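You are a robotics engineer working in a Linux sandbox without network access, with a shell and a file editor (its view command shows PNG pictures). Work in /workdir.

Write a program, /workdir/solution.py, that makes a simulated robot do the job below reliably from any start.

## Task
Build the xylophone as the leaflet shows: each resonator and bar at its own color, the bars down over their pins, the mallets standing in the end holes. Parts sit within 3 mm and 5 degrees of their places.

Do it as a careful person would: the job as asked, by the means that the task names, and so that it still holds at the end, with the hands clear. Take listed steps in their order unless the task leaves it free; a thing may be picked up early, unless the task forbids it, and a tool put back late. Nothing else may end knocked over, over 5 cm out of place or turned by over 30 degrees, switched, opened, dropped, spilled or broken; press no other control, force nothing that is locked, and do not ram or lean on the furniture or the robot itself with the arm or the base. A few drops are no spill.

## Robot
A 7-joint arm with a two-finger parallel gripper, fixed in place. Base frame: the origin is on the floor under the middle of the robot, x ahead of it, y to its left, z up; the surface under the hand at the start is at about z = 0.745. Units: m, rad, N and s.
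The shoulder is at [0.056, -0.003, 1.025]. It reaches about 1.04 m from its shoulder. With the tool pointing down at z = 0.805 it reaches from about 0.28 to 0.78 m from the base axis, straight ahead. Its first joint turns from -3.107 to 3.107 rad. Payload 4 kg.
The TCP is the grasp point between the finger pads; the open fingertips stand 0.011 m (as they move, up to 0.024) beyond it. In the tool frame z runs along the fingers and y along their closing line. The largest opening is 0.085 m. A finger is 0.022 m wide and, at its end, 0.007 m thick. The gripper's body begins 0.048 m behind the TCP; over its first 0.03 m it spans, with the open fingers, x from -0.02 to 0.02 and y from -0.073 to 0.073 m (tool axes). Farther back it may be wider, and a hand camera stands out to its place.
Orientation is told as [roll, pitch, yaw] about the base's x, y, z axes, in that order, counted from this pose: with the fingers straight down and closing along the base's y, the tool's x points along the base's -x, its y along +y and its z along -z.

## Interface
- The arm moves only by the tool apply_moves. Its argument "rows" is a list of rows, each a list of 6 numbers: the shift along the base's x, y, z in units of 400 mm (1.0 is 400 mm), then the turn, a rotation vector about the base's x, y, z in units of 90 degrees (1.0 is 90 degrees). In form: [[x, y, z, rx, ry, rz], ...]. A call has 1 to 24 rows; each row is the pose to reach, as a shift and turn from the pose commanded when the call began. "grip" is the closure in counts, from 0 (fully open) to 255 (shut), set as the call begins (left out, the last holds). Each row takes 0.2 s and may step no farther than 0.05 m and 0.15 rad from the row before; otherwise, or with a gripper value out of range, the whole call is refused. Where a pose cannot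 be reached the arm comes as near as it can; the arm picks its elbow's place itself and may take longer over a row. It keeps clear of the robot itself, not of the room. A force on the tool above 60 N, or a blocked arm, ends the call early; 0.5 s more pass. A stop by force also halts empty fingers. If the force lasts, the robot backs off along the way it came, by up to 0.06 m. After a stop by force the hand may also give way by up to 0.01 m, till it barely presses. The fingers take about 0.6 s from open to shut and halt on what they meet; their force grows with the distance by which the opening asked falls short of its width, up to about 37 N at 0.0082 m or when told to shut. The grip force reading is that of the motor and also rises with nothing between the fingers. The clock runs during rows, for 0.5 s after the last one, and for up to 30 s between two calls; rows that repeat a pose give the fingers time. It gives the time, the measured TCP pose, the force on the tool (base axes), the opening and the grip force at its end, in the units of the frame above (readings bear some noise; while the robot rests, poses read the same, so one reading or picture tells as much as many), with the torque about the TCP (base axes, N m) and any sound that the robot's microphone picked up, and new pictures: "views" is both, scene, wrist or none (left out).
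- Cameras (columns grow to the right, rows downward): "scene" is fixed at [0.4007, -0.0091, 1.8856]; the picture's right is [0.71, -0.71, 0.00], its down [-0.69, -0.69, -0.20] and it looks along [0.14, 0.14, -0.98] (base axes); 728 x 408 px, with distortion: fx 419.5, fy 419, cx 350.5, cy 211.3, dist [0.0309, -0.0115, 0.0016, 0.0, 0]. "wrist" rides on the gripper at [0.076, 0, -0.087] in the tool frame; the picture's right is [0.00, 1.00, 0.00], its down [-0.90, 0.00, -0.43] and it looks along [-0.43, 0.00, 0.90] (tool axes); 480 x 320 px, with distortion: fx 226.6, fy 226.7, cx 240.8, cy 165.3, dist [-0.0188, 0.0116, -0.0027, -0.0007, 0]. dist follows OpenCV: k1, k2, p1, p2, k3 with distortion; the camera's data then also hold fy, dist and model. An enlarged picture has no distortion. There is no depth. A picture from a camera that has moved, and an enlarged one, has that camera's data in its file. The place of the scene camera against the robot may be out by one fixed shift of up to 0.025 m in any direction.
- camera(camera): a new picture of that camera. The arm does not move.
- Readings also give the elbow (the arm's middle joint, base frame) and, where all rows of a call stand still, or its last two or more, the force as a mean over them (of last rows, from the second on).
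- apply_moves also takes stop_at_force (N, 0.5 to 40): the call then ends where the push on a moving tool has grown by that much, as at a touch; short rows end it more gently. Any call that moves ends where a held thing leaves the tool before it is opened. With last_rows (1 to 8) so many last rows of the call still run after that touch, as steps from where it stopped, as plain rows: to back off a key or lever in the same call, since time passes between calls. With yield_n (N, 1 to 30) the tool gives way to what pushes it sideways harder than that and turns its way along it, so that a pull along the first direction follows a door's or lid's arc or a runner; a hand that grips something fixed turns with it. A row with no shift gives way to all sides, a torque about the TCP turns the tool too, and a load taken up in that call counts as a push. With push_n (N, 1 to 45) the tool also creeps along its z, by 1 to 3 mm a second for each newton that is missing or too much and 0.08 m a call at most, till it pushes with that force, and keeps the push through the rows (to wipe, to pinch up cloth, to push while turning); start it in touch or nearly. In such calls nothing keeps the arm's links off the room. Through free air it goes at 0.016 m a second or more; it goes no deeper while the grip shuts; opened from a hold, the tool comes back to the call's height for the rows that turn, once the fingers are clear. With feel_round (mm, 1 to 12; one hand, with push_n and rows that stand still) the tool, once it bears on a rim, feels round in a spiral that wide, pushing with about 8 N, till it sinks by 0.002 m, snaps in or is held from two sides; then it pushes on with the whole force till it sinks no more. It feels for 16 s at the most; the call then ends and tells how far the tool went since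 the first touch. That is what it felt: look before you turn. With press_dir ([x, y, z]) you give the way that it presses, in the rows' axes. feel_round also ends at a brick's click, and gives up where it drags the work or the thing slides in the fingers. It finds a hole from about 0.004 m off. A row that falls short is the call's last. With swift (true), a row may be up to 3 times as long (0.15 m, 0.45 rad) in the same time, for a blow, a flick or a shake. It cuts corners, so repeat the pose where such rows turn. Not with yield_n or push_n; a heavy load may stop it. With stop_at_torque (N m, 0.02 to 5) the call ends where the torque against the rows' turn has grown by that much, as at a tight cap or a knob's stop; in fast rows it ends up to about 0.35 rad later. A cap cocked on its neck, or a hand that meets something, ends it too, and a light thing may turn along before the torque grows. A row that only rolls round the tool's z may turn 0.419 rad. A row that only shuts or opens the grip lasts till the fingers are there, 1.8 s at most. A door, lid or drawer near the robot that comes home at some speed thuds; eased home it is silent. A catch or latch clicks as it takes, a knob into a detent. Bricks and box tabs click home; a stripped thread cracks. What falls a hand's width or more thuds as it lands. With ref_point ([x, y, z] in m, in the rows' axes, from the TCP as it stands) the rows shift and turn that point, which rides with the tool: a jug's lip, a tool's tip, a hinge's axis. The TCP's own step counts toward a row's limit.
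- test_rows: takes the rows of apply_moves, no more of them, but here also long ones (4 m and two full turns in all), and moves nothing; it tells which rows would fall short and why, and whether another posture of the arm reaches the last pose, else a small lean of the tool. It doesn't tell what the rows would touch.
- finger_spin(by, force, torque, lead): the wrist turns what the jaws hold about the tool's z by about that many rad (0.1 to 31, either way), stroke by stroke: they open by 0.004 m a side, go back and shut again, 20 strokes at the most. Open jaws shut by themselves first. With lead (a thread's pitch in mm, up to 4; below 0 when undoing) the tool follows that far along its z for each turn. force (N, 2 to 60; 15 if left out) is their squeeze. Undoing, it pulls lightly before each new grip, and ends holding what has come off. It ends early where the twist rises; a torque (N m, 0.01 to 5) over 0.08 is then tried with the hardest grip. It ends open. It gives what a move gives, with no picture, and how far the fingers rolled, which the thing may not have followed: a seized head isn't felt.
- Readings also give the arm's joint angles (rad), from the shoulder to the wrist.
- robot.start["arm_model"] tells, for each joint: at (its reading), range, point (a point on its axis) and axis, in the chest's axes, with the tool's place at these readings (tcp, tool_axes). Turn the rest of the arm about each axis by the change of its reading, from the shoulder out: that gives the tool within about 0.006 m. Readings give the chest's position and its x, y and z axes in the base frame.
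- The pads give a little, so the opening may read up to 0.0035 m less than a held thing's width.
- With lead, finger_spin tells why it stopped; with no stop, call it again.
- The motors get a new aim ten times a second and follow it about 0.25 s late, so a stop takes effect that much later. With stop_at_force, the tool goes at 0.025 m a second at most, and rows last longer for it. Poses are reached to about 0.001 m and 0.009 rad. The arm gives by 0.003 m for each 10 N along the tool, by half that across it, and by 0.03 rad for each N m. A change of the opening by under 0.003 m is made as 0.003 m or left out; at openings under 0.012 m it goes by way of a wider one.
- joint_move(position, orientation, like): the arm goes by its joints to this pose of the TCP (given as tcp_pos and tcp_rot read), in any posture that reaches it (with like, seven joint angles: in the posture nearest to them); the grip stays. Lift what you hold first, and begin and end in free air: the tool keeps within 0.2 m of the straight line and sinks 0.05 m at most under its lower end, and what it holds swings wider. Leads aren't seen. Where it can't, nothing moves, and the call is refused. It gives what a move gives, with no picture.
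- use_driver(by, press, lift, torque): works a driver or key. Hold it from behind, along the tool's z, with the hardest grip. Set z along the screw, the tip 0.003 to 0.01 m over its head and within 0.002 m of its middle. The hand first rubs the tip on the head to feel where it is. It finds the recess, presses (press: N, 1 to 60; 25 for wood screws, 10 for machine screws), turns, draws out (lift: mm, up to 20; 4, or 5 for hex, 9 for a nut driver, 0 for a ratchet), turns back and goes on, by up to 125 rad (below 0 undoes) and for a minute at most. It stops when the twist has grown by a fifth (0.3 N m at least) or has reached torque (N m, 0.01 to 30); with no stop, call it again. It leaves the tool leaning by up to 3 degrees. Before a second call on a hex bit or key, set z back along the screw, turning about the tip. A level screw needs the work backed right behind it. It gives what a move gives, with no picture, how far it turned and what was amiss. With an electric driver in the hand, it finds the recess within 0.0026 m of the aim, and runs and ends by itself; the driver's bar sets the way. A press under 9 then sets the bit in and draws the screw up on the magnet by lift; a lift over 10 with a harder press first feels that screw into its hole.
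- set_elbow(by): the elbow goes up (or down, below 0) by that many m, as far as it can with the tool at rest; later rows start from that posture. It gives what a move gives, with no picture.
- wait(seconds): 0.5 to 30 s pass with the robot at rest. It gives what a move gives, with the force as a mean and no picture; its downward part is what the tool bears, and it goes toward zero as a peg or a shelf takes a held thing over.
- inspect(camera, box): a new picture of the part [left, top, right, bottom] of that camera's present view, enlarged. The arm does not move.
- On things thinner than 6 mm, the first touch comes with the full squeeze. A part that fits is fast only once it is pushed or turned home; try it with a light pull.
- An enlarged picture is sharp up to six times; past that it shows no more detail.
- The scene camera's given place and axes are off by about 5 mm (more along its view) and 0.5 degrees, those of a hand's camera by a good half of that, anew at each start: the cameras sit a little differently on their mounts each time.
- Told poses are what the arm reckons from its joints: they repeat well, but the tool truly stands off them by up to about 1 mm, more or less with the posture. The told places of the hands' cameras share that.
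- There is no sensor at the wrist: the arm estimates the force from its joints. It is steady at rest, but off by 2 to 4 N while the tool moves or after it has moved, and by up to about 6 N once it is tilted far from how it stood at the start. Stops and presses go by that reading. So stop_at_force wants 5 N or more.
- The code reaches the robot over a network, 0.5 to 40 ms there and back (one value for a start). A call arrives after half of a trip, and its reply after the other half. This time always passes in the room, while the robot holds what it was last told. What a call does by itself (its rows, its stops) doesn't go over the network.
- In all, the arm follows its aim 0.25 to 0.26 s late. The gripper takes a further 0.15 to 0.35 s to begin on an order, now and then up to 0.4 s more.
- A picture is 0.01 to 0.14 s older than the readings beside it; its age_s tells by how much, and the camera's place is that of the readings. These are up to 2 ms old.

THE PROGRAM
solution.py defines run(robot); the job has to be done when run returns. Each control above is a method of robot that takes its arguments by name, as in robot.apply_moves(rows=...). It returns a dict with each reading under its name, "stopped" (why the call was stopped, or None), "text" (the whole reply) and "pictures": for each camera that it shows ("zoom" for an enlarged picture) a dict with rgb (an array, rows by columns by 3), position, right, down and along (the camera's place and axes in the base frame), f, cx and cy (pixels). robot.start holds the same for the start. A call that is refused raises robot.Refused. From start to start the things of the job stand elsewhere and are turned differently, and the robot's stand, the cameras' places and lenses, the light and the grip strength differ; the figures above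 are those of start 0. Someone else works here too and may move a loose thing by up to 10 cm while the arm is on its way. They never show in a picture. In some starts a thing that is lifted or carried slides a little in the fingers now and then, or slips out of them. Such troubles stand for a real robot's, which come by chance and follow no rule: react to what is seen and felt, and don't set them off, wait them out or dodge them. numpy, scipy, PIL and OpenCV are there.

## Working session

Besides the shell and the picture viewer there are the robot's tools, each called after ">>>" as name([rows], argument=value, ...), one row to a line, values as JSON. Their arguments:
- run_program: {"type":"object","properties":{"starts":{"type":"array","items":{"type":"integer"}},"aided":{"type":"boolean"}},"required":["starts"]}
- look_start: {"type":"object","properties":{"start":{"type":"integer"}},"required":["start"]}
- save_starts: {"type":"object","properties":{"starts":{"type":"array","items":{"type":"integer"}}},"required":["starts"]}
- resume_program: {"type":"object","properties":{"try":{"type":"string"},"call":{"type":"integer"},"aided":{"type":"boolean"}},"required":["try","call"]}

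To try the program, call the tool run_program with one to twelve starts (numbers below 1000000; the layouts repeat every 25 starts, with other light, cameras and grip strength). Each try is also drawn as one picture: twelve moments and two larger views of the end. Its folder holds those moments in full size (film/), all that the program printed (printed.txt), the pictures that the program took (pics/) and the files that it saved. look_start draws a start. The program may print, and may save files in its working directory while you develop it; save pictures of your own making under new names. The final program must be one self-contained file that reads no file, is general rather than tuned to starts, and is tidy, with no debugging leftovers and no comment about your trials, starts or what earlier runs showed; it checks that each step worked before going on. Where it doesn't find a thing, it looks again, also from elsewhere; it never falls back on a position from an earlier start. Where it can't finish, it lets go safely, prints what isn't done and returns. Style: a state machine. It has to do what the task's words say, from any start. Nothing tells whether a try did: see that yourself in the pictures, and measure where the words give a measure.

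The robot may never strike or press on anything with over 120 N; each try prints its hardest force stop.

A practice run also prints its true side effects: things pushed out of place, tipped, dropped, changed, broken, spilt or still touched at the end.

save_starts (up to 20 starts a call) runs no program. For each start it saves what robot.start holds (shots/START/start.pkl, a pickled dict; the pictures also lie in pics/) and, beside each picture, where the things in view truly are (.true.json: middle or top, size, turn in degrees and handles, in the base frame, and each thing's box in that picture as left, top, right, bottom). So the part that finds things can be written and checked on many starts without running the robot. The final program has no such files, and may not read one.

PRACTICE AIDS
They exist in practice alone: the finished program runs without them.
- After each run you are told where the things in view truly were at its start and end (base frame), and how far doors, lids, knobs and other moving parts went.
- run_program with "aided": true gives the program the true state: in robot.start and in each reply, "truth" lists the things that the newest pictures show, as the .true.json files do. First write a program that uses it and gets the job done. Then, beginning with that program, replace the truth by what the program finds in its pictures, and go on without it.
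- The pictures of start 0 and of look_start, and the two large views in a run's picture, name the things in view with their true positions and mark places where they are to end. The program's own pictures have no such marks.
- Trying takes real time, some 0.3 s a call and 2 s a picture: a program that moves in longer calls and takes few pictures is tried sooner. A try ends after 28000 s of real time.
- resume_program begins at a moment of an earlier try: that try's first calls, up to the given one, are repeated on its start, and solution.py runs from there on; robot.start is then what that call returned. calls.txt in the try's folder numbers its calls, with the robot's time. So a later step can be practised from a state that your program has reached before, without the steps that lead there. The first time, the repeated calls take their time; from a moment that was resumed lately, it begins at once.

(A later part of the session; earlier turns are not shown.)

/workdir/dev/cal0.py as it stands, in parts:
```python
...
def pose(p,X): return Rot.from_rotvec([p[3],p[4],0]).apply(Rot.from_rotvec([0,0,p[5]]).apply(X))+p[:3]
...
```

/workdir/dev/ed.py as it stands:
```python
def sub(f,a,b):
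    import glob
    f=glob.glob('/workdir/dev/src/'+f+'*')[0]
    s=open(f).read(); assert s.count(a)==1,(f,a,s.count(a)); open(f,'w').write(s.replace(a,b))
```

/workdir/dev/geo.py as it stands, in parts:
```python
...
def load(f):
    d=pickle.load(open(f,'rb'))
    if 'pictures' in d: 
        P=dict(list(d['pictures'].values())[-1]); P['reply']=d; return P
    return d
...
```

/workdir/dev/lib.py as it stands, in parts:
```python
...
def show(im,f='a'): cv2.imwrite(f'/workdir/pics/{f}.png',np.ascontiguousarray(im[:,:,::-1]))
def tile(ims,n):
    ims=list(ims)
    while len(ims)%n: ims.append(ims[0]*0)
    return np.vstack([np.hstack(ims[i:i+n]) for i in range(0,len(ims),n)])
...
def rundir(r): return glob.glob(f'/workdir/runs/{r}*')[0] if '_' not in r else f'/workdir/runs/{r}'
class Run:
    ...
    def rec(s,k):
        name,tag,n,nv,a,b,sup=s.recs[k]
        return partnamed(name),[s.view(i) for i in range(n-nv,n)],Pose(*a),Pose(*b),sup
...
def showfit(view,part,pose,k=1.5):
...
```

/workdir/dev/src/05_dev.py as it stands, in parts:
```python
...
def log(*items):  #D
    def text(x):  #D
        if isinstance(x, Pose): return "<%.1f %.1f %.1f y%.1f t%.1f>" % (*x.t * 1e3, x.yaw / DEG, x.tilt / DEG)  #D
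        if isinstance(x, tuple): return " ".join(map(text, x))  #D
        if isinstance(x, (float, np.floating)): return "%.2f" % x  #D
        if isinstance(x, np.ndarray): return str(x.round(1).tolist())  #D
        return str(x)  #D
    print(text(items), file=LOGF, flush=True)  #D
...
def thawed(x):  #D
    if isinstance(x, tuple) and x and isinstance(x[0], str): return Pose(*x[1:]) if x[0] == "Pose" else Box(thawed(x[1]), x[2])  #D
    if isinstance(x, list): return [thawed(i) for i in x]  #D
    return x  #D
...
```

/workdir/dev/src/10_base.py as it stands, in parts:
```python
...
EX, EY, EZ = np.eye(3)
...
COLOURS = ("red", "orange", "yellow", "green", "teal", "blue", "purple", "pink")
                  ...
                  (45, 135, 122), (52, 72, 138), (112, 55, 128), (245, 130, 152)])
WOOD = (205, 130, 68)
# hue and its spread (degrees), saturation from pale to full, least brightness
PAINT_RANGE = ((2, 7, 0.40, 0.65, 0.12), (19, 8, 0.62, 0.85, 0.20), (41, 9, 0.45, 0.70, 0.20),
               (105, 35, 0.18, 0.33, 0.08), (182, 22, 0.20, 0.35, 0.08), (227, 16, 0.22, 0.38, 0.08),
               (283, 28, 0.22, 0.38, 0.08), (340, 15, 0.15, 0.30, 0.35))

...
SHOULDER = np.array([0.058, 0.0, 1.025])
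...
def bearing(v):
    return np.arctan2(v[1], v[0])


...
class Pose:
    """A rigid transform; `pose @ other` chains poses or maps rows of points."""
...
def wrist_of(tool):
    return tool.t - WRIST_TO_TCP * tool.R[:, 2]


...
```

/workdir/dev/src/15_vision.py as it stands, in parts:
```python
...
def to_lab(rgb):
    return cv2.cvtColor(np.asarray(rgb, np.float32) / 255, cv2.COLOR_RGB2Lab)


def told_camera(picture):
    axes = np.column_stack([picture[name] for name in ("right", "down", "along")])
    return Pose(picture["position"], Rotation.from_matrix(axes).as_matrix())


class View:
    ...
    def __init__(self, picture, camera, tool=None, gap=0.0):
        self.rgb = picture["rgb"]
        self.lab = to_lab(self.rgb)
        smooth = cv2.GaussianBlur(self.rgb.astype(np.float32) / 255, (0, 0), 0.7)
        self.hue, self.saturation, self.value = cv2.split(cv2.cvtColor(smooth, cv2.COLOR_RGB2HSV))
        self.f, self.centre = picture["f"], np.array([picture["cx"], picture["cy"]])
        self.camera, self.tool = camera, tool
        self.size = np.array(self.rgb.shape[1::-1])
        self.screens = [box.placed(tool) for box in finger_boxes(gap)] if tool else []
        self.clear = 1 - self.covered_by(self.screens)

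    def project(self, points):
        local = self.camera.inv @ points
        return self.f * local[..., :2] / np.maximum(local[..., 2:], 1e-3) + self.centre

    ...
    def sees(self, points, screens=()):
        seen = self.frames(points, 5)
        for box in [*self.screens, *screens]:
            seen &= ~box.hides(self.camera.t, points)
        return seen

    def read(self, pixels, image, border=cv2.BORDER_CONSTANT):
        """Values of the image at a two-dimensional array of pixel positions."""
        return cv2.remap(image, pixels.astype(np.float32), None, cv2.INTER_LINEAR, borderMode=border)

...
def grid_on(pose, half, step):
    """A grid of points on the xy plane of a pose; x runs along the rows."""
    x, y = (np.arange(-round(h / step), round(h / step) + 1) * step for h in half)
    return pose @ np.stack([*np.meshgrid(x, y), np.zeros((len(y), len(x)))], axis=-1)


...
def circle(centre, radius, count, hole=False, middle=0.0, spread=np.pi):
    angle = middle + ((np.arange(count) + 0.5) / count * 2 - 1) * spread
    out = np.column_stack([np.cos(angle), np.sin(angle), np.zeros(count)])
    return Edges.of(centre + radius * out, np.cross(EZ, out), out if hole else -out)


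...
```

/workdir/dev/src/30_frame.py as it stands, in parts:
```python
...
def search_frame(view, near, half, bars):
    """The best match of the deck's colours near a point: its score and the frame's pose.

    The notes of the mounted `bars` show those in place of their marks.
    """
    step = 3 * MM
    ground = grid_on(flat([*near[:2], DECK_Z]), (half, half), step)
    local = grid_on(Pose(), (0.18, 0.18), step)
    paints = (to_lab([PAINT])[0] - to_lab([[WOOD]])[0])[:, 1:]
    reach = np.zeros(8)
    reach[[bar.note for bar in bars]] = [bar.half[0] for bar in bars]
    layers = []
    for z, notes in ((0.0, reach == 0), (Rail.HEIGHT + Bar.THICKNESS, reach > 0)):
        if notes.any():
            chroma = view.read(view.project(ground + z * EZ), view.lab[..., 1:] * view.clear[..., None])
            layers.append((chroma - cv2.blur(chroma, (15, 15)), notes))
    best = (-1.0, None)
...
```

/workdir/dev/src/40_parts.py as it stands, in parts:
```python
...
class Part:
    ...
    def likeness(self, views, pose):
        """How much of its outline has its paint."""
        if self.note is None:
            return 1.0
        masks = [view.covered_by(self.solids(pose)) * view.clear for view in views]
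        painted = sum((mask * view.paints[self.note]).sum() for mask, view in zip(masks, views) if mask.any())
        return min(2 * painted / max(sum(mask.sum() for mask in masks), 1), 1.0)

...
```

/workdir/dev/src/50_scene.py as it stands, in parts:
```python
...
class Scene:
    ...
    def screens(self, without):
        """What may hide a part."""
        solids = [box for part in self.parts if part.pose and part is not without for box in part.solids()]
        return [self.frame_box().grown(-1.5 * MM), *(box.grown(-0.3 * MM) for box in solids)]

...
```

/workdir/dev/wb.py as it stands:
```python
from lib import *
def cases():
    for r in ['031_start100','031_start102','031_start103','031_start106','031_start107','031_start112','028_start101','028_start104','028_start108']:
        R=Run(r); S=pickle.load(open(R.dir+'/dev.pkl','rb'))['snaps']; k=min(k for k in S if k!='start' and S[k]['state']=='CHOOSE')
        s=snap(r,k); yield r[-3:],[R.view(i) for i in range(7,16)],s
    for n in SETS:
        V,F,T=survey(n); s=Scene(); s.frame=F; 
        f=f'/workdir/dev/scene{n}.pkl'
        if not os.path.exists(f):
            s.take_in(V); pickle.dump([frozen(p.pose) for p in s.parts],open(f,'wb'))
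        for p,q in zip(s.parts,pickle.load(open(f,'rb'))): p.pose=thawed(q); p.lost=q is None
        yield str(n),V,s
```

```bash
cd /workdir/dev && sed -i "s/S\[k\]\['state'\]=='CHOOSE'/S[k]['state']=='LOCATE'/" wb.py && python3 - <<'EOF'
from wb import *
C=list(cases())
for name,V,s in C:
    out=[]
    for v in (V[1],V[4],V[5],V[7]):
        sm=cv2.resize(v.rgb,(60,40),interpolation=cv2.INTER_AREA).astype(np.float32)+1
        c=np.log(sm[...,[0,2]]/sm[...,1:2]); ok=(sm.max(2)>110)&(c[...,0]>.05)&(c[...,0]<.9)&(c[...,1]<-.1)&(c[...,1]>-.7)
        out.append('%s %s %d'%(np.percentile(c[ok],[10,50,90],axis=0)[:,0].round(2),np.percentile(c[ok],[10,50,90],axis=0)[:,1].round(2),np.median(sm[ok][:,0])))
    print(name,' | '.join(out[0:3:2]))
EOF
```

```text
  search red bar 0.79 260 0.79 <537.2 397.5 761.6 y89.5 t6.6>
  search orange bar 0.88 216 0.88 <662.5 388.2 762.5 y89.6 t4.3>
  search yellow bar 0.93 193 0.93 <410.6 390.6 763.1 y89.3 t4.7>
  search green bar 0.93 198 0.93 <619.9 396.7 761.6 y89.5 t5.7>
  search teal bar 0.90 248 0.90 <494.2 390.0 762.4 y89.3 t4.1>
  search blue bar 0.94 223 0.94 <732.3 446.9 758.9 y-83.2 t20.8>
  search purple bar 0.93 230 0.93 <578.3 389.2 761.9 y89.3 t0.8>
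  search pink bar 0.94 236 0.94 <452.0 398.4 761.6 y89.5 t3.1>
  search pin rail 0.94 329 0.94 <630.3 -315.0 772.6 y4.9 t0.4>
  search pin rail 0.85 334 0.85 <554.5 -369.6 769.9 y-0.0 t8.4>
  search mallet 0.74 124 0.74 <674.6 -264.0 934.2 y-83.1 t1.1>
  search mallet 0.69 140 0.69 <674.7 -207.1 933.9 y-83.0 t4.8>
  search red resonator 0.79 196 0.79 <535.5 -263.4 836.3 y-83.1 t1.6>
  search orange resonator 0.67 204 0.67 <477.5 -207.5 826.2 y-83.1 t0.5>
  search yellow resonator 0.74 200 0.58 <593.2 -263.3 819.3 y-83.1 t0.8>
  search green resonator 0.72 216 0.72 <420.1 -207.6 814.7 y-83.1 t0.9>
  search teal resonator 0.77 142 0.77 <477.8 -263.0 808.7 y-83.1 t1.1>
  search blue resonator 0.79 214 0.79 <593.5 -207.2 802.3 y-83.1 t1.3>
  search purple resonator 0.66 143 0.66 <419.4 -262.8 796.2 y-83.1 t0.4>
  search pink resonator 0.80 229 0.75 <535.4 -207.5 794.5 y-83.1 t0.4>
  search red bar 0.80 263 0.80 <538.1 346.9 761.5 y86.9 t4.0>
  search orange bar 0.78 213 0.76 <663.6 332.1 761.2 y87.1 t2.0>
  search yellow bar 0.79 178 0.79 <412.9 345.4 762.2 y86.8 t2.6>
  search green bar 0.85 196 0.85 <621.9 342.3 760.6 y87.0 t4.6>
  search teal bar 0.89 248 0.89 <495.9 341.2 761.0 y86.9 t2.4>
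  search blue bar 0.90 269 0.90 <737.4 247.7 753.7 y81.2 t24.9>
  search purple bar 0.88 246 0.88 <580.0 336.7 760.7 y87.0 t0.3>
  search pink bar 0.92 236 0.91 <454.6 351.4 761.3 y87.0 t4.2>
  search pin rail 0.88 351 0.88 <522.1 -437.5 767.1 y-0.3 t3.4>
  search pin rail 0.77 334 0.77 <541.1 -392.2 771.3 y-4.3 t0.4>
  search mallet 0.83 114 0.83 <675.3 -312.7 933.9 y-86.0 t5.0>
  search mallet 0.76 133 0.76 <675.1 -256.4 934.4 y-86.0 t2.1>
  search red resonator 0.78 206 0.78 <536.4 -313.2 834.3 y-86.0 t0.6>
  search orange resonator 0.71 214 0.58 <478.1 -257.2 825.4 y-86.0 t0.6>
  search yellow resonator 0.77 190 0.43 <594.3 -313.3 817.8 y-86.0 t1.5>
  search green resonator 0.71 214 0.71 <420.3 -257.0 813.3 y-86.0 t0.8>
  search teal resonator 0.80 164 0.80 <478.3 -312.9 806.9 y-86.0 t0.9>
  search blue resonator 0.76 209 0.76 <594.3 -256.9 801.2 y-86.0 t1.2>
  search purple resonator 0.71 133 0.71 <420.4 -313.0 795.5 y-86.0 t0.2>
  search pink resonator 0.81 228 0.48 <536.3 -257.0 793.2 y-86.0 t1.4>
  search red bar 0.95 254 0.95 <489.3 331.2 761.5 y-88.8 t5.0>
  search orange bar 0.87 198 0.71 <615.5 325.8 761.9 y-88.8 t2.7>
  search yellow bar 0.93 254 0.93 <339.0 246.8 759.5 y77.3 t13.4>
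  search green bar 0.89 263 0.89 <573.9 333.1 760.7 y-89.1 t1.8>
  search teal bar 0.98 260 0.98 <447.7 322.4 761.5 y-88.9 t3.0>
  search blue bar 0.92 241 0.92 <678.1 267.0 760.8 y-86.8 t1.4>
  search purple bar 0.90 248 0.90 <531.9 324.0 761.4 y-88.9 t0.5>
  search pink bar 0.97 173 0.97 <405.6 329.6 761.4 y-88.8 t2.0>
  search pin rail 0.96 334 0.96 <505.3 -373.0 772.4 y-0.1 t1.0>
  search pin rail 0.95 349 0.95 <505.3 -418.8 772.7 y-0.0 t2.2>
  search mallet 0.81 106 0.81 <625.3 -313.6 935.1 y-90.1 t1.0>
  search mallet 0.77 127 0.77 <625.4 -257.1 934.8 y-90.1 t1.8>
  search red resonator 0.83 206 0.83 <486.6 -313.4 835.9 y-90.1 t0.6>
  search orange resonator 0.84 282 0.81 <465.6 -199.0 816.0 y-90.1 t0.9>
  search yellow resonator 0.85 137 0.50 <586.8 -317.2 818.6 y-90.1 t0.5>
  search green resonator 0.75 199 0.75 <370.7 -257.0 813.6 y-90.1 t1.0>
  search teal resonator 0.88 162 0.88 <428.7 -313.3 808.5 y-90.1 t1.6>
  search blue resonator 0.81 218 0.81 <544.6 -257.4 802.2 y-90.1 t1.4>
  search purple resonator 0.81 126 0.81 <371.0 -313.1 797.0 y-90.1 t0.3>
  search pink resonator 0.86 226 0.81 <486.5 -257.2 793.7 y-90.1 t0.8>
  search red bar 0.90 252 0.90 <528.8 343.7 761.0 y86.4 t3.8>
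  search orange bar 0.95 220 0.95 <654.2 327.6 761.6 y86.3 t4.1>
  search yellow bar 0.98 197 0.98 <402.1 343.4 761.8 y86.3 t2.7>
  search green bar 0.91 211 0.91 <612.6 338.3 761.2 y86.3 t2.7>
  search teal bar 0.96 236 0.96 <485.7 338.2 761.1 y86.4 t2.7>
  search blue bar 0.98 223 0.98 <696.5 332.9 761.5 y86.4 t3.8>
  search purple bar 0.97 222 0.97 <569.9 333.0 761.3 y86.3 t0.4>
  search pink bar 0.98 236 0.98 <444.2 348.9 760.8 y86.5 t2.9>
  search pin rail 0.95 328 0.95 <555.7 -373.0 771.6 y-0.0 t1.1>
  search pin rail 0.89 384 0.89 <649.7 -446.0 770.3 y-10.7 t11.5>
  search mallet 0.87 108 0.87 <675.6 -313.6 935.0 y-81.7 t4.2>
  search mallet 0.79 116 0.79 <676.0 -257.9 936.5 y-81.8 t2.2>
  search red resonator 0.86 195 0.86 <536.8 -313.2 835.4 y-81.8 t1.0>
  search orange resonator 0.91 216 0.91 <473.0 -205.9 816.6 y-81.8 t0.9>
  search yellow resonator 0.92 153 0.50 <638.0 -311.2 818.5 y-81.8 t0.6>
  search green resonator 0.84 215 0.84 <421.1 -257.1 814.0 y-81.8 t0.3>
  search teal resonator 0.79 149 0.79 <479.0 -313.1 808.0 y-81.8 t0.4>
  search blue resonator 0.83 222 0.83 <594.8 -257.1 801.6 y-81.8 t1.9>
  search purple resonator 0.78 175 0.76 <421.0 -312.9 796.3 y-81.8 t0.4>
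  search pink resonator 0.86 252 0.80 <536.9 -257.1 793.8 y-81.8 t0.8>
  search red bar 0.91 250 0.91 <555.7 -124.3 761.6 y-133.9 t0.5>
  search orange bar 0.89 194 0.89 <640.7 -217.1 761.9 y-133.9 t1.4>
  search yellow bar 0.94 187 0.94 <459.4 -43.0 763.1 y-134.2 t3.9>
  search green bar 0.92 255 0.92 <616.3 -182.3 760.7 y-133.9 t0.8>
  search teal bar 0.98 251 0.98 <519.8 -100.7 760.9 y-134.0 t2.6>
  search blue bar 0.93 206 0.93 <677.1 -240.8 761.2 y-133.8 t3.6>
  search purple bar 0.92 236 0.92 <580.5 -159.1 761.0 y-133.9 t0.9>
  search pink bar 0.97 161 0.94 <495.0 -65.8 761.0 y-133.9 t1.1>
  search pin rail 0.94 328 0.94 <59.6 -663.0 770.4 y-44.3 t2.0>
  search pin rail 0.90 359 0.90 <27.6 -695.5 770.9 y-44.3 t0.8>
  search mallet 0.80 106 0.80 <187.8 -704.2 933.6 y-134.8 t3.4>
  search mallet 0.74 119 0.74 <227.1 -663.8 934.2 y-134.8 t3.6>
  search red resonator 0.77 204 0.77 <88.0 -606.9 835.3 y-134.9 t0.9>
  search orange resonator 0.58 216 0.58 <148.9 -431.3 761.7 y52.4 t87.1>
  search yellow resonator 0.79 170 0.47 <129.3 -647.4 818.4 y-134.9 t0.4>
  search green resonator 0.69 178 0.69 <44.5 -486.0 812.8 y-134.9 t0.6>
  search teal resonator 0.83 172 0.83 <46.7 -566.1 807.7 y-134.9 t0.7>
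  search blue resonator 0.85 191 0.85 <168.8 -607.5 801.4 y-134.9 t1.8>
  search purple resonator 0.81 120 0.61 <5.6 -525.9 796.3 y-134.9 t0.4>
  search pink resonator 0.79 204 0.57 <127.2 -566.7 793.6 y-134.9 t0.2>
  search red bar 0.90 226 0.90 <487.3 309.4 761.9 y-91.3 t5.3>
  search orange bar 0.80 274 0.80 <612.9 298.1 762.3 y-91.6 t1.8>
  search yellow bar 0.91 235 0.91 <330.2 325.0 758.0 y-92.4 t25.3>
  search green bar 0.91 244 0.91 <571.4 307.3 761.5 y-91.4 t1.8>
  search teal bar 0.95 187 0.95 <445.1 302.5 763.0 y-91.6 t4.6>
  search blue bar 0.86 211 0.86 <655.1 305.1 761.3 y-91.3 t0.9>
  search purple bar 0.92 252 0.92 <529.2 300.4 761.5 y-91.6 t1.2>
  search pink bar 0.96 204 0.96 <403.3 311.5 762.2 y-91.2 t3.8>
  search pin rail 0.92 280 0.92 <495.0 -474.5 768.8 y-5.0 t8.1>
  search pin rail 0.58 289 0.58 <502.6 -429.0 769.3 y-4.9 t0.6>
  search mallet 0.21 143 0.21 <299.4 -176.2 934.2 y-105.6 t1.6>
  search mallet 0.21 143 0.21 <299.4 -176.2 934.2 y-105.6 t1.6>
  search red resonator 0.79 126 0.79 <485.9 -367.0 834.8 y-105.6 t0.9>
  search orange resonator 0.73 206 0.34 <432.3 -306.2 825.8 y-105.6 t1.1>
  search yellow resonator 0.80 128 0.72 <542.4 -371.6 818.8 y-105.6 t0.9>
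  search green resonator 0.85 192 0.85 <374.7 -301.0 813.4 y-105.6 t0.7>
  search teal resonator 0.88 182 0.88 <427.6 -361.5 807.8 y-105.6 t1.6>
  search blue resonator 0.86 124 0.86 <547.7 -316.0 802.4 y-105.6 t0.9>
  search purple resonator 0.89 174 0.89 <369.9 -356.6 796.0 y-105.6 t0.3>
  search pink resonator 0.93 120 0.93 <490.4 -311.2 794.5 y-105.6 t0.9>
  search red bar 0.98 253 0.98 <478.4 292.5 760.8 y-92.2 t2.0>
  search orange bar 0.94 235 0.94 <604.2 279.7 761.2 y-92.1 t0.9>
  search yellow bar 0.96 251 0.96 <323.4 234.6 758.0 y-85.1 t19.6>
  search green bar 0.91 263 0.91 <563.0 289.4 759.7 y-92.1 t2.7>
  search teal bar 0.97 198 0.97 <436.0 286.2 760.4 y-92.1 t3.8>
  search blue bar 0.84 208 0.84 <646.6 286.1 760.7 y-92.1 t0.5>
  search purple bar 0.95 242 0.95 <520.3 283.0 760.6 y-92.1 t0.3>
  search pink bar 0.98 174 0.98 <393.9 295.9 760.1 y-91.9 t6.1>
  search pin rail 0.98 331 0.98 <506.6 -431.2 771.1 y2.9 t0.5>
  search pin rail 0.94 345 0.94 <569.3 -509.6 767.4 y-2.7 t12.7>
  search mallet 0.90 106 0.90 <623.7 -365.0 933.7 y-95.5 t4.4>
  search mallet 0.84 129 0.84 <620.7 -308.6 934.2 y-95.5 t1.5>
  search red resonator 0.88 208 0.88 <484.5 -372.4 834.6 y-95.6 t0.7>
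  search orange resonator 0.91 292 0.91 <431.1 -264.0 815.4 y-95.6 t0.8>
  search yellow resonator 0.94 126 0.48 <584.2 -365.4 817.7 y-95.6 t0.9>
  search green resonator 0.75 157 0.75 <365.9 -322.4 813.3 y-95.6 t0.3>
  search teal resonator 0.91 186 0.91 <426.6 -375.3 807.1 y-95.6 t0.3>
  search blue resonator 0.79 163 0.79 <539.7 -313.6 801.2 y-95.5 t2.0>
  search purple resonator 0.79 140 0.79 <368.7 -378.2 795.7 y-95.6 t0.3>
  search pink resonator 0.82 206 0.78 <481.6 -316.4 793.2 y-95.6 t0.8>
  search red bar 0.87 251 0.87 <485.0 238.5 760.8 y90.0 t4.4>
  search orange bar 0.94 212 0.81 <612.0 230.4 759.9 y90.0 t2.2>
  search yellow bar 0.91 193 0.91 <355.7 148.7 761.6 y88.7 t9.6>
  search green bar 0.89 209 0.89 <569.8 238.6 759.6 y90.0 t1.5>
  search teal bar 0.90 241 0.90 <443.5 230.3 761.3 y89.9 t0.3>
  search blue bar 0.96 212 0.96 <654.1 238.3 760.3 y90.1 t1.4>
  search purple bar 0.92 239 0.92 <527.5 230.4 760.6 y89.8 t0.8>
  search pink bar 0.93 236 0.93 <401.3 238.6 761.2 y90.1 t1.9>
  search pin rail 0.82 330 0.82 <537.8 -540.0 767.8 y-1.0 t9.4>
  search pin rail 0.81 334 0.81 <505.5 -475.5 768.8 y-0.1 t1.7>
  search mallet 0.97 104 0.96 <625.7 -415.6 932.6 y-84.4 t4.3>
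  search mallet 0.87 119 0.87 <625.9 -359.1 932.6 y-84.4 t1.7>
  search red resonator 0.75 204 0.75 <486.9 -415.3 835.2 y-84.4 t1.5>
  search orange resonator 0.67 224 0.67 <429.1 -359.3 826.1 y-84.4 t0.9>
  search yellow resonator 0.79 198 0.50 <544.9 -415.3 818.2 y-84.4 t1.1>
  search green resonator 0.57 181 0.57 <329.8 -253.6 763.4 y95.3 t88.4>
  search teal resonator 0.82 146 0.82 <428.1 -415.7 808.5 y-84.4 t2.0>
  search blue resonator 0.81 225 0.81 <545.0 -359.3 802.1 y-84.4 t1.0>
  search purple resonator 0.74 158 0.74 <371.0 -415.2 796.7 y-84.4 t0.7>
  search pink resonator 0.75 250 0.69 <487.1 -359.2 794.2 y-84.4 t0.6>
  search red bar 0.94 252 0.94 <489.5 286.5 761.8 y-89.8 t2.1>
  search orange bar 0.93 197 0.93 <615.2 279.0 762.6 y-89.7 t3.2>
  search yellow bar 0.97 211 0.97 <354.1 218.2 763.1 y-87.1 t3.7>
  search green bar 0.93 244 0.93 <573.5 286.9 761.3 y-89.8 t0.2>
  search teal bar 0.99 253 0.99 <447.4 278.4 761.3 y-89.9 t2.9>
  search blue bar 0.94 241 0.94 <676.3 204.3 760.7 y-86.6 t2.2>
  search purple bar 0.89 266 0.89 <531.8 278.8 761.5 y-89.8 t1.1>
  search pink bar 0.99 177 0.99 <405.3 286.2 761.2 y-89.6 t1.8>
  search pin rail 0.95 333 0.95 <505.3 -423.6 770.9 y-0.0 t1.5>
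  search pin rail 0.93 367 0.93 <554.2 -491.7 769.5 y-8.6 t2.7>
  search mallet 0.96 106 0.96 <635.8 -363.5 934.0 y-90.0 t2.1>
  search mallet 0.80 128 0.80 <635.5 -307.0 934.5 y-89.8 t4.9>
  search red resonator 0.81 206 0.81 <486.0 -363.7 835.4 y-90.0 t0.4>
  search orange resonator 0.89 239 0.89 <406.3 -254.5 816.3 y-90.0 t1.1>
  search yellow resonator 0.83 190 0.64 <544.1 -363.6 818.5 y-90.0 t1.1>
  search green resonator 0.78 201 0.78 <370.3 -307.6 813.6 y-90.0 t0.9>
  search teal resonator 0.89 164 0.89 <428.2 -363.6 807.9 y-90.0 t1.4>
  search blue resonator 0.83 217 0.83 <544.2 -307.4 801.8 y-90.0 t1.6>
  search purple resonator 0.76 128 0.76 <370.0 -363.6 796.1 y-90.0 t0.3>
  search pink resonator 0.74 204 0.74 <463.0 -197.6 744.1 y90.0 t179.2>
  search red bar 0.74 252 0.74 <486.1 354.4 760.0 y87.3 t2.7>
  search orange bar 0.68 221 0.68 <612.1 340.3 761.4 y87.4 t2.8>
  search yellow bar 0.58 168 0.58 <359.6 352.1 760.7 y87.1 t7.1>
  search green bar 0.62 279 0.62 <570.6 350.5 761.0 y87.2 t2.6>
  search teal bar 0.69 210 0.69 <443.8 348.4 759.6 y87.3 t1.6>
  search blue bar 0.61 212 0.61 <654.6 346.5 760.9 y87.3 t4.3>
  search purple bar 0.71 241 0.71 <528.0 344.5 760.5 y87.3 t1.0>
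  search pink bar 0.58 160 0.54 <401.4 358.5 759.5 y87.4 t9.5>
  search pin rail 0.72 362 0.72 <515.5 -417.8 774.2 y-0.0 t2.0>
  search pin rail 0.65 332 0.65 <515.2 -372.8 771.1 y-0.2 t2.5>
  search mallet 0.62 134 0.62 <634.5 -257.0 934.4 y-86.7 t1.5>
  search mallet 0.24 186 0.24 <555.9 186.0 936.4 y-86.7 t2.5>
  search red resonator 0.53 156 0.53 <495.8 -312.9 835.3 y-86.8 t1.7>
  search orange resonator 0.62 222 0.62 <434.4 -201.3 814.6 y-86.8 t0.6>
  search yellow resonator 0.62 194 0.50 <553.9 -313.0 817.4 y-86.8 t1.5>
  search green resonator 0.61 222 0.61 <380.1 -256.5 812.0 y-86.8 t0.1>
  search teal resonator 0.58 128 0.58 <426.5 -322.3 798.5 y-86.8 t1.3>
  search blue resonator 0.63 214 0.54 <554.1 -256.9 800.3 y-86.8 t1.2>
  search purple resonator 0.45 145 0.36 <380.4 -312.7 796.0 y-86.8 t0.4>
  search pink resonator 0.73 258 0.48 <487.4 -201.7 782.2 y-86.8 t0.4>
  search red bar 0.68 234 0.68 <489.5 380.2 757.6 y85.3 t2.3>
  search orange bar 0.63 267 0.63 <615.1 362.8 758.8 y-94.0 t8.6>
  search yellow bar 0.74 219 0.74 <363.1 382.6 756.0 y-94.5 t1.9>
  search green bar 0.66 252 0.66 <574.7 374.1 757.0 y-94.0 t10.2>
  search teal bar 0.76 180 0.76 <448.2 374.8 759.3 y-94.2 t2.8>
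  search blue bar 0.70 199 0.70 <656.6 368.6 756.9 y-93.8 t7.3>
  search purple bar 0.83 252 0.83 <531.5 369.1 757.7 y-94.1 t2.6>
  search pink bar 0.80 178 0.39 <405.3 385.9 759.0 y-94.1 t11.6>
  search pin rail 0.83 355 0.83 <581.8 -399.0 766.2 y3.4 t2.6>
  search pin rail 0.82 334 0.82 <505.6 -343.7 766.3 y-1.0 t1.8>
  search mallet 0.62 140 0.62 <627.4 -230.0 930.0 y-93.0 t1.8>
  search mallet 0.56 106 0.56 <626.0 -285.7 929.4 y-93.0 t1.2>
  search red resonator 0.51 206 0.51 <487.5 -283.9 835.0 y-93.0 t1.3>
  search orange resonator 0.61 265 0.61 <458.5 -151.8 814.7 y-93.0 t0.9>
  search yellow resonator 0.53 198 0.38 <544.6 -284.6 818.3 y-93.0 t0.2>
  search green resonator 0.42 202 0.42 <369.9 -121.2 762.4 y-85.3 t91.1>
  search teal resonator 0.67 140 0.67 <429.5 -283.0 808.2 y-93.0 t1.2>
  search blue resonator 0.50 208 0.50 <545.5 -229.2 802.2 y-93.0 t1.5>
  search purple resonator 0.57 124 0.44 <372.1 -282.0 796.3 y-93.0 t0.6>
  search pink resonator 0.47 200 0.34 <487.8 -228.4 793.5 y-93.0 t0.1>
  search red bar 0.87 252 0.87 <479.1 332.6 761.3 y-87.5 t2.5>
  search orange bar 0.80 199 0.80 <605.9 330.6 760.3 y-87.4 t0.4>
  search yellow bar 0.82 194 0.82 <354.1 319.3 762.1 y-87.5 t2.5>
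  search green bar 0.77 279 0.77 <563.3 336.4 760.4 y-87.6 t0.7>
  search teal bar 0.87 229 0.87 <437.7 322.9 761.1 y-87.5 t0.6>
  search blue bar 0.76 210 0.76 <647.8 340.1 760.8 y-87.5 t4.4>
  search purple bar 0.82 240 0.82 <521.5 326.5 760.9 y-87.5 t0.5>
  search pink bar 0.81 162 0.81 <394.6 329.0 761.1 y-87.3 t7.4>
  search pin rail 0.84 382 0.84 <473.7 -448.3 770.5 y6.3 t15.8>
  search pin rail 0.79 334 0.79 <504.9 -373.6 767.2 y0.1 t1.9>
  search mallet 0.71 136 0.71 <624.1 -313.0 931.5 y-87.0 t1.9>
  search mallet 0.27 114 0.27 <360.9 -471.8 935.1 y-87.0 t3.8>
  search red resonator 0.66 184 0.66 <488.6 -313.6 835.9 y-87.0 t2.6>
  search orange resonator 0.70 209 0.70 <392.4 -206.4 815.5 y-87.0 t1.1>
  search yellow resonator 0.59 202 0.42 <546.6 -313.5 818.0 y-87.0 t0.5>
  search green resonator 0.64 216 0.64 <372.4 -257.5 813.6 y-87.0 t1.0>
  search teal resonator 0.52 149 0.52 <429.5 -313.9 798.6 y-87.0 t0.4>
  search blue resonator 0.65 235 0.65 <546.7 -257.5 801.4 y-87.0 t0.4>
  search purple resonator 0.51 159 0.51 <372.6 -313.6 795.5 y-87.0 t0.4>
  search pink resonator 0.67 255 0.67 <488.5 -257.4 793.4 y-87.0 t0.4>
  search red bar 0.77 250 0.77 <471.2 255.7 761.1 y-93.1 t2.0>
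  search orange bar 0.64 217 0.64 <596.0 240.7 763.5 y-93.3 t18.4>
  search yellow bar 0.66 189 0.66 <344.9 254.3 762.9 y-93.2 t5.6>
  search green bar 0.73 266 0.73 <555.1 251.2 761.0 y-93.1 t2.1>
  search teal bar 0.72 199 0.72 <428.9 250.0 760.8 y-93.1 t0.3>
  search blue bar 0.74 217 0.34 <670.6 192.0 755.4 y72.1 t11.7>
  search purple bar 0.72 236 0.72 <512.8 245.5 760.9 y-93.1 t0.2>
  search pink bar 0.68 175 0.59 <387.6 260.2 760.7 y-92.8 t2.7>
  search pin rail 0.76 335 0.76 <502.1 -474.9 771.0 y-0.0 t0.3>
  search pin rail 0.76 354 0.76 <501.9 -520.8 771.0 y-0.1 t1.7>
  search mallet 0.75 129 0.75 <622.5 -357.8 930.9 y-95.3 t3.0>
  search mallet 0.64 129 0.64 <623.1 -410.8 934.2 y-95.4 t1.7>
  search red resonator 0.66 206 0.66 <482.8 -414.9 834.7 y-95.4 t1.1>
  search orange resonator 0.75 292 0.75 <424.1 -313.0 816.0 y-95.4 t1.0>
  search yellow resonator 0.25 82 0.05 <624.1 390.7 760.9 y-134.5 t89.7>
  search green resonator 0.54 195 0.54 <366.8 -358.0 804.8 y-95.4 t0.1>
  search teal resonator 0.66 186 0.66 <425.0 -414.7 807.5 y-95.4 t0.3>
  search blue resonator 0.51 152 0.31 <541.0 -355.7 803.3 y-95.4 t1.4>
  search purple resonator 0.60 166 0.32 <366.9 -414.9 785.5 y-95.4 t0.2>
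  search pink resonator 0.61 219 0.35 <482.9 -358.8 794.1 y-95.4 t0.5>
100 [0.31 0.34 0.42] [-0.46 -0.35 -0.25] 184 | [0.31 0.42 0.56] [-0.44 -0.35 -0.2 ] 184
102 [0.28 0.33 0.39] [-0.42 -0.3  -0.23] 202 | [0.3  0.4  0.56] [-0.39 -0.3  -0.2 ] 201
103 [0.22 0.29 0.34] [-0.47 -0.38 -0.24] 221 | [0.23 0.32 0.47] [-0.45 -0.33 -0.18] 202
106 [0.41 0.44 0.53] [-0.53 -0.43 -0.31] 231 | [0.46 0.58 0.77] [-0.51 -0.42 -0.28] 207
107 [0.32 0.36 0.41] [-0.52 -0.43 -0.34] 172 | [0.39 0.59 0.68] [-0.56 -0.51 -0.33] 194
112 [0.26 0.32 0.39] [-0.46 -0.35 -0.26] 206 | [0.28 0.36 0.56] [-0.44 -0.33 -0.2 ] 194
101 [0.24 0.28 0.31] [-0.43 -0.33 -0.25] 175 | [0.28 0.41 0.59] [-0.48 -0.37 -0.23] 151
104 [0.33 0.36 0.41] [-0.47 -0.42 -0.28] 198 | [0.34 0.41 0.56] [-0.39 -0.34 -0.2 ] 174
108 [0.3  0.38 0.48] [-0.48 -0.36 -0.28] 211 | [0.29 0.38 0.49] [-0.5  -0.35 -0.29] 209
0 [0.29 0.33 0.41] [-0.51 -0.37 -0.31] 187 | [0.32 0.43 0.61] [-0.51 -0.39 -0.32] 184
2 [0.21 0.31 0.44] [-0.58 -0.37 -0.21] 175 | [0.07 0.21 0.38] [-0.49 -0.32 -0.24] 255
3 [0.2  0.28 0.35] [-0.48 -0.36 -0.24] 199 | [0.25 0.37 0.58] [-0.54 -0.35 -0.26] 229
7 [0.22 0.27 0.35] [-0.47 -0.34 -0.25] 175 | [0.32 0.53 0.73] [-0.5  -0.38 -0.3 ] 186
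12 [0.23 0.35 0.44] [-0.5  -0.37 -0.16] 158 | [0.38 0.51 0.65] [-0.5  -0.42 -0.36] 199
13 [0.23 0.29 0.35] [-0.48 -0.37 -0.26] 190 | [0.24 0.33 0.51] [-0.49 -0.33 -0.19] 191
17 [0.3  0.36 0.42] [-0.48 -0.36 -0.16] 196 | [0.3  0.4  0.53] [-0.48 -0.32 -0.21] 206
18 [0.26 0.3  0.37] [-0.48 -0.35 -0.28] 203 | [0.29 0.41 0.59] [-0.52 -0.36 -0.28] 234
20 [0.31 0.35 0.42] [-0.5  -0.41 -0.31] 190 | [0.34 0.44 0.58] [-0.47 -0.37 -0.28] 203
1 [0.24 0.36 0.45] [-0.51 -0.36 -0.12] 199 | [0.33 0.44 0.64] [-0.52 -0.38 -0.28] 232
6 [0.28 0.41 0.47] [-0.56 -0.43 -0.17] 180 | [0.39 0.49 0.63] [-0.54 -0.44 -0.31] 221
16 [0.29 0.4  0.47] [-0.5  -0.36 -0.14] 170 | [0.35 0.44 0.55] [-0.45 -0.35 -0.28] 232
21 [0.36 0.41 0.49] [-0.52 -0.41 -0.17] 180 | [0.43 0.59 0.69] [-0.51 -0.43 -0.35] 192
```

```bash
cd /workdir/dev && echo "LOGF=open(os.devnull,'w') if os.environ.get('Q') else None" >> lib.py && cat >> wb.py <<'EOF'
WOOD_TINT=np.array([0.30,0,-0.36])
def balanced(rgb):
    small=cv2.resize(rgb,(48,32),interpolation=cv2.INTER_AREA).astype(np.float32)+2
    tint=np.log(small/small[...,1:2])-np.float32(WOOD_TINT)
    bright=small.max(axis=2)>0.6*np.percentile(small.max(axis=2),90)
    cast=np.zeros_like(tint)
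    for spread,blur in ((0.25,12),(0.12,7),(0.08,5)):
        weight=np.float32(bright*np.exp(-(((tint-cast)*(1,1,1.5))**2).sum(axis=2)/spread**2))[...,None]*np.ones(3,np.float32)
        total,share=(cv2.GaussianBlur(x,(0,0),blur) for x in (weight*tint,weight))
        cast=(total+0.01*cast)/(share+0.01)
    cast=cv2.resize(cast,rgb.shape[1::-1])
    return rgb*np.exp(cast.min(axis=2,keepdims=True)*0-cast)/255
EOF
Q=1 python3 - <<'EOF'
from wb import *
C=list(cases())
ims=[]
for k in (3,4,10):
    for i in (1,5,6,7):
        ims.append(np.uint8(np.clip(balanced(C[k][1][i].rgb)*255,0,255)))
show(cv2.resize(tile([cv2.resize(i,(480,320)) for i in ims],4),None,fx=.7,fy=.7,interpolation=cv2.INTER_AREA))
for mode in (0,1):
  for kind in (Resonator,Bar):
    print(mode,kind.__name__)
    for n in range(8):
        rows=[]
        for name,V,s in C[:18]:
            p=[p for p in s.parts if isinstance(p,kind) and p.note==n][0]
            if p.pose is None or p.pose.tilt>.3: continue
            pts=p.pose@(circle(0*EZ,.0138,24).points if kind is Resonator else grid_on(Pose((0,0,.0065)),(.06,.008),.008).reshape(-1,3))
            for v in V:
                ok=v.sees(pts,s.screens(p))
                if ok.sum()>15:
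                    if not hasattr(v,'b'): v.b=np.float32(balanced(v.rgb))
                    c=np.median(v.read(v.project(pts[ok])[None],v.b if mode else np.float32(v.rgb/255))[0],axis=0)
                    h,sat,val=cv2.cvtColor(np.float32([[c]]),cv2.COLOR_RGB2HSV)[0,0]
                    rows.append(((h-PAINT_RANGE[n][0]+180)%360-180+PAINT_RANGE[n][0],sat*100,val*100))
        print('  ',COLOURS[n],len(rows),*np.percentile(rows,[0,5,50,95,100],axis=0).T.round().astype(int))
EOF
```

```text
0 Resonator
   red 49 [-5 -2  1  3  6] [20 42 67 85 88] [ 38  59  77  99 100]
   orange 41 [13 14 19 27 36] [18 35 76 90 92] [ 55  71  92 100 100]
   yellow 46 [31 31 36 57 60] [ 5 38 72 88 93] [ 44  75  91 100 100]
   green 42 [ 91  93 104 117 128] [27 33 52 61 65] [31 32 43 66 75]
   teal 38 [167 170 179 184 186] [39 44 52 60 62] [25 38 52 74 87]
   blue 57 [213 221 227 240 245] [15 30 41 52 57] [ 23  40  61  92 100]
   purple 32 [280 285 295 310 315] [38 46 52 59 63] [22 32 44 60 72]
   pink 52 [321 332 349 355 356] [ 1 13 40 52 54] [ 50  78  95 100 100]
0 Bar
   red 54 [1 1 3 4 6] [55 62 72 80 81] [55 65 73 83 90]
   orange 55 [18 19 22 25 25] [69 69 78 89 91] [ 72  81  90 100 100]
   yellow 39 [36 37 39 45 46] [65 74 82 89 90] [ 67  75  88 100 100]
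   green 57 [ 88  94 104 115 118] [36 42 49 59 65] [40 43 50 60 67]
   teal 52 [164 170 175 181 183] [44 46 54 66 70] [42 49 55 63 71]
   blue 39 [221 225 228 241 271] [17 32 50 63 67] [44 47 55 73 80]
   purple 56 [275 278 291 305 316] [34 37 45 55 56] [38 43 52 62 67]
   pink 46 [346 348 354 359 361] [40 40 47 50 52] [ 70  78  88  98 100]
1 Resonator
   red 49 [-2  0  2  5 12] [33 40 64 82 86] [ 34  54  70 105 111]
   orange 41 [17 18 22 27 29] [33 42 74 89 90] [ 50  69  86 103 113]
   yellow 46 [29 38 42 48 52] [21 38 70 86 90] [ 39  66  82 108 112]
   green 42 [ 94  99 105 112 120] [28 37 53 61 61] [31 32 43 66 75]
   teal 38 [169 173 178 180 181] [37 42 56 65 65] [25 38 51 74 87]
   blue 57 [216 217 223 231 353] [ 5 23 42 57 63] [22 42 57 85 96]
   purple 32 [283 284 289 297 301] [36 44 51 57 62] [21 31 43 59 67]
   pink 52 [346 349 353 359 384] [14 20 37 47 49] [ 45  76  88 107 112]
1 Bar
   red 54 [0 1 2 4 5] [57 62 71 77 81] [56 63 71 80 92]
   orange 55 [18 20 22 24 25] [69 69 76 89 90] [ 73  78  87 101 106]
   yellow 39 [38 40 41 43 45] [68 72 80 89 90] [ 68  73  85  97 102]
   green 57 [ 99 100 106 114 117] [37 41 47 58 60] [40 43 50 60 67]
   teal 52 [172 175 178 181 182] [45 48 56 67 69] [42 49 55 62 71]
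   blue 39 [224 225 228 238 250] [24 34 52 62 64] [47 48 56 70 75]
   purple 56 [279 281 289 294 305] [32 38 45 55 60] [43 44 52 61 67]
   pink 46 [341 344 349 353 354] [38 40 45 47 48] [70 75 86 93 99]
```

View /workdir/pics/a.png

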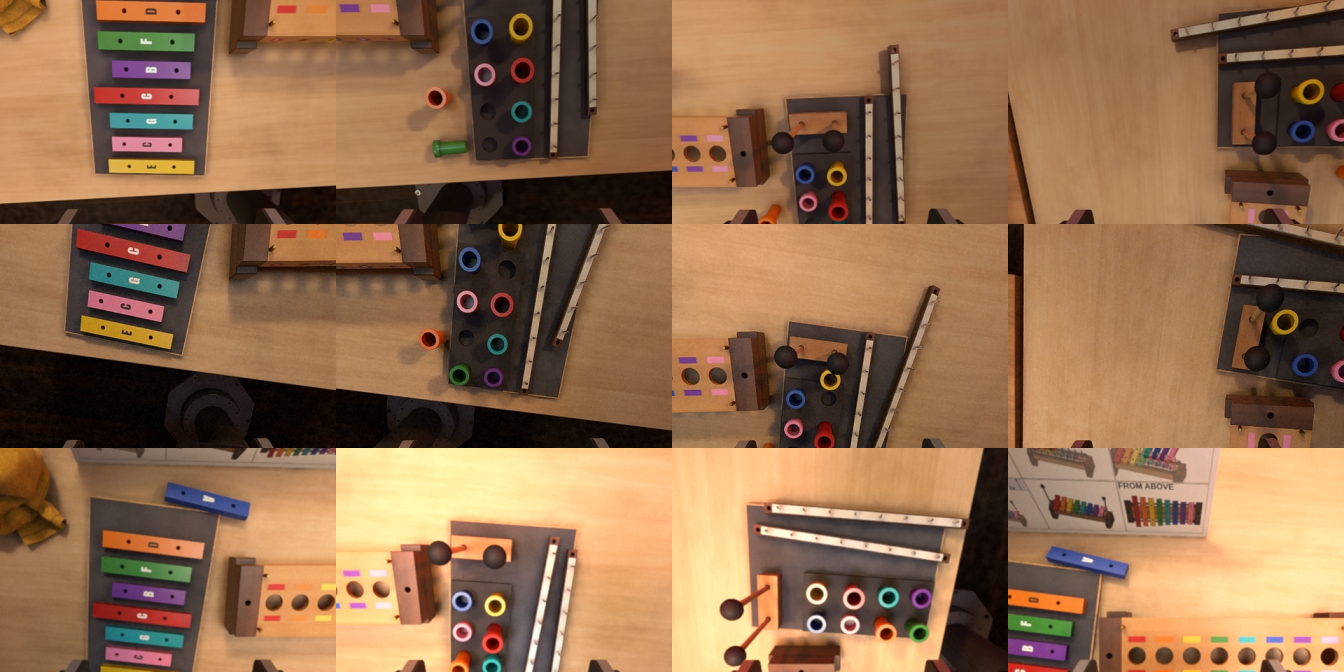

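```bash
cd /workdir/dev && python3 - <<'EOF'
from ed import sub
sub('10','''WOOD = (205, 130, 68)
''','''DECK_WOOD, TABLE_WOOD = (205, 130, 68), (200, 148, 103)
''')
sub('30','to_lab([[WOOD]])','to_lab([[DECK_WOOD]])')
sub('10','''((2, 7, 0.40, 0.65, 0.12), (19, 8, 0.62, 0.85, 0.20), (41, 9, 0.45, 0.70, 0.20),
               (105, 35, 0.18, 0.33, 0.08), (182, 22, 0.20, 0.35, 0.08), (227, 16, 0.22, 0.38, 0.08),
               (283, 28, 0.22, 0.38, 0.08), (340, 15, 0.15, 0.30, 0.35))''','''((1, 8, 0.40, 0.65, 0.10), (20, 8, 0.60, 0.80, 0.15), (44, 10, 0.45, 0.68, 0.12),
               (105, 35, 0.18, 0.33, 0.06), (180, 22, 0.20, 0.35, 0.06), (226, 18, 0.20, 0.35, 0.06),
               (288, 28, 0.22, 0.38, 0.06), (345, 16, 0.15, 0.30, 0.22))''')
sub('15','''def told_camera(picture):''','''def balanced(rgb):
    """The picture from 0 to 1, rid of the colour that the light casts on the table's wood nearby."""
    small = cv2.resize(rgb, (48, 32), interpolation=cv2.INTER_AREA) + 2.0
    tint = np.log(small / TABLE_WOOD)
    tint, light = tint - tint[..., 1:2], small.max(axis=2)
    lit = (light > 0.6 * np.percentile(light, 90)) & (light < 250)
    cast = np.zeros_like(tint)
    for spread, blur in ((0.25, 12), (0.12, 7), (0.08, 5)):
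        weight = lit * np.exp(-(((tint - cast) * (1, 1, 1.5) / spread) ** 2).sum(axis=2))
        total, share = (cv2.GaussianBlur(image, (0, 0), blur) for image in (weight[..., None] * tint, weight))
        cast = (total + 0.01 * cast) / (share[..., None] + 0.01)
    return np.float32(rgb * np.exp(-cv2.resize(cast, rgb.shape[1::-1])) / 255)


def told_camera(picture):''')
sub('15','''        smooth = cv2.GaussianBlur(self.rgb.astype(np.float32) / 255, (0, 0), 0.7)
''','''        smooth = cv2.GaussianBlur(balanced(self.rgb), (0, 0), 0.7)
''')
EOF
sed -i '/^WOOD_TINT/,$d' wb.py
Q=1 python3 - <<'EOF'
from wb import *
C=list(cases())
for kind in (Resonator,Bar):
    for n in range(8):
        own=[];other=[]
        for name,V,s in C[:18]:
            p=[p for p in s.parts if isinstance(p,kind) and p.note==n][0]
            if p.pose is None: continue
            row=[]
            for m in range(8):
                p.note=m; row.append(p.likeness(V,p.pose))
            p.note=n; own.append(row[n]); row[n]=0; other.append(row)
        print(COLOURS[n],np.sort(own)[[0,1,2,len(own)//2]],'others max',np.max(other,axis=0))
EOF
```

```text
red [1. 1. 1. 1.] others max [0.   0.01 0.   0.   0.   0.   0.   0.72]
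orange [0.86 0.97 1.   1.  ] others max [0.23 0.   0.   0.   0.   0.   0.   0.  ]
yellow [0.59 0.64 0.66 1.  ] others max [0.01 0.34 0.   0.05 0.   0.21 0.01 0.  ]
green [1. 1. 1. 1.] others max [0.   0.26 0.07 0.   0.   0.   0.01 0.  ]
teal [0.95 1.   1.   1.  ] others max [0.16 0.26 0.   0.03 0.   0.01 0.   0.07]
blue [0.45 0.66 0.9  1.  ] others max [0.   0.24 0.   0.   0.01 0.   0.14 0.  ]
purple [0.9 1.  1.  1. ] others max [0.   0.   0.   0.19 0.   0.02 0.   0.04]
pink [0.73 0.92 1.   1.  ] others max [0.54 0.02 0.   0.   0.   0.   0.01 0.  ]
red [1. 1. 1. 1.] others max [0.   0.   0.   0.   0.   0.   0.   0.99]
orange [1. 1. 1. 1.] others max [0.02 0.   0.   0.   0.   0.   0.   0.  ]
yellow [1. 1. 1. 1.] others max [0.   0.06 0.   0.   0.   0.   0.   0.  ]
green [1. 1. 1. 1.] others max [0. 0. 0. 0. 0. 0. 0. 0.]
teal [1. 1. 1. 1.] others max [0. 0. 0. 0. 0. 0. 0. 0.]
blue [1. 1. 1. 1.] others max [0.   0.   0.   0.   0.   0.   0.06 0.02]
purple [1. 1. 1. 1.] others max [0.   0.   0.   0.   0.   0.   0.   0.01]
pink [1. 1. 1. 1.] others max [0.25 0.   0.   0.   0.   0.   0.   0.  ]
```

```bash
cd /workdir/dev && Q=1 python3 - <<'EOF'
from lib import *
for r in ('031_start106','031_start112','031_start102'):
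    S=pickle.load(open(rundir(r)+'/dev.pkl','rb'))['snaps']
    ks=sorted(k for k in S if k!='start')
    if r[-1]=='6': print(S[ks[0]]['reading'].keys())
    key=[k for k in S[ks[0]]['reading'] if 'joint' in k][0]
    for k in ks[:24 if r[-1]=='6' else 100:2 if r[-1]=='6' else 6]:
        d=S[k]; q=np.array(d['reading'][key]); print(r[-3:],k,d['state'][:4],q.round(1),'%.1f'%bearing(wrist_of(thawed(d['aim']))-SHOULDER),np.round(d['reading']['elbow'],2))
EOF
```

```text
dict_keys(['stopped', 'text', 'time_s', 'tcp_pos', 'tcp_rot', 'contact_force', 'mean force', 'ft_torque', 'finger_gap', 'grip_force', 'joint angles', 'elbow', "joints allow a turn about the tool's z of", 'chest position', 'chest axes'])
106 15 SURV [-0.1  0.3  0.   1.7 -0.   0.8  0.1] -0.1 [ 0.2  -0.02  1.42]
106 54 LOCA [ 0.   0.7  0.9  0.9 -0.4  1.7 -0.9] -0.3 [0.32 0.   1.36]
106 86 SURV [ 0.3  0.7  0.2  1.2 -0.1  1.2  0.8] 0.3 [0.33 0.09 1.34]
106 125 LOCA [-0.2  0.8  1.2  0.7 -0.8  1.8 -0.7] -0.5 [ 0.37 -0.06  1.3 ]
106 159 SURV [ 0.5  0.7  0.7  1.4 -0.5  1.2  0.5] 0.1 [0.32 0.13 1.33]
106 188 REVI [ 3.1 -0.6  1.6  1.3  0.8  1.7 -1.3] 0.7 [ 0.31 -0.01  1.36]
106 197 REVI [ 3.1 -0.9  1.7  0.9  0.9  1.7  0.4] 0.4 [ 0.38 -0.01  1.29]
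106 206 REVI [ 3.1 -0.8  1.7  1.1  0.8  1.7  0.2] 0.5 [ 0.36 -0.01  1.32]
106 215 REVI [ 3.1 -0.9  1.7  0.9  0.9  1.8  0.6] 0.4 [ 0.38 -0.01  1.3 ]
106 224 REVI [ 3.1 -0.9  1.6  1.   1.   1.7  0.2] 0.5 [ 0.39 -0.02  1.29]
106 235 REVI [ 3.1 -0.7  1.6  1.3  0.7  1.6 -0.4] 0.7 [ 0.32 -0.01  1.36]
106 244 REVI [ 3.1 -0.9  1.7  0.9  0.9  1.7  0.5] 0.4 [ 0.38 -0.01  1.3 ]
112 15 SURV [-1.3  0.4 -0.1  1.7 -0.1  0.8  0.5] -1.2 [ 0.1  -0.15  1.42]
112 108 REVI [-0.9  0.6 -0.   1.4  0.   1.1 -0.7] -0.9 [ 0.21 -0.21  1.36]
112 178 LOCA [-1.2  0.5 -0.1  1.3  0.   1.3  0.4] -1.2 [ 0.12 -0.18  1.4 ]
112 261 LOCA [-0.9  0.6 -0.   1.4  0.   1.1  0.1] -0.8 [ 0.21 -0.19  1.37]
112 321 LOCA [-0.3  0.7 -0.2  0.7  0.2  1.8  0.7] -0.3 [ 0.33 -0.1   1.34]
112 405 REVI [-1.1  0.6  0.3  1.2 -0.2  1.2  0.1] -1.2 [ 0.16 -0.2   1.38]
102 15 SURV [-0.3  0.4 -0.1  1.7 -0.1  0.8  0.4] -0.3 [ 0.2  -0.05  1.42]
102 103 LOCA [-0.1  0.4  0.2  1.3 -0.1  1.3  0.3] -0.2 [ 0.24 -0.02  1.4 ]
102 187 LOCA [ 0.4  0.8  0.7  1.2 -0.3  1.2 -1.3] 0.0 [0.36 0.1  1.3 ]
102 272 REVI [ 0.1  0.9  0.1  0.9 -0.1  1.6  0.1] 0.0 [0.38 0.02 1.3 ]
102 320 LOCA [ 0.9  0.9  0.6  1.8  0.3  1.  -2.1] 0.5 [0.26 0.26 1.29]
102 360 SEAR [ 0.   0.5  0.4  1.3 -0.2  1.3  0.4] -0.2 [0.25 0.   1.4 ]
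102 402 REVI [ 0.6  0.8  0.3  1.  -0.2  1.4  0.3] 0.4 [0.31 0.15 1.33]
102 432 REVI [ 0.9  0.8  0.4  1.  -0.3  1.4  0. ] 0.7 [0.25 0.22 1.33]
102 462 REVI [ 0.8  0.8  0.5  1.  -0.3  1.4  0.2] 0.6 [0.27 0.2  1.33]
```

```bash
cd /workdir/dev && Q=1 python3 - <<'EOF'
from lib import *
R=Run('031_start112')
ks=[k for k,r in enumerate(R.recs) if r[0] in('green bar','blue bar') and r[1]=='held']; print(ks)
ims=[]
for k in ks:
    p,V,a,b,sup=R.rec(k); ims.append(showfit(V[-1],p,b))
show(tile(ims,2))
EOF
```

```text
[85, 86, 102, 103]
```

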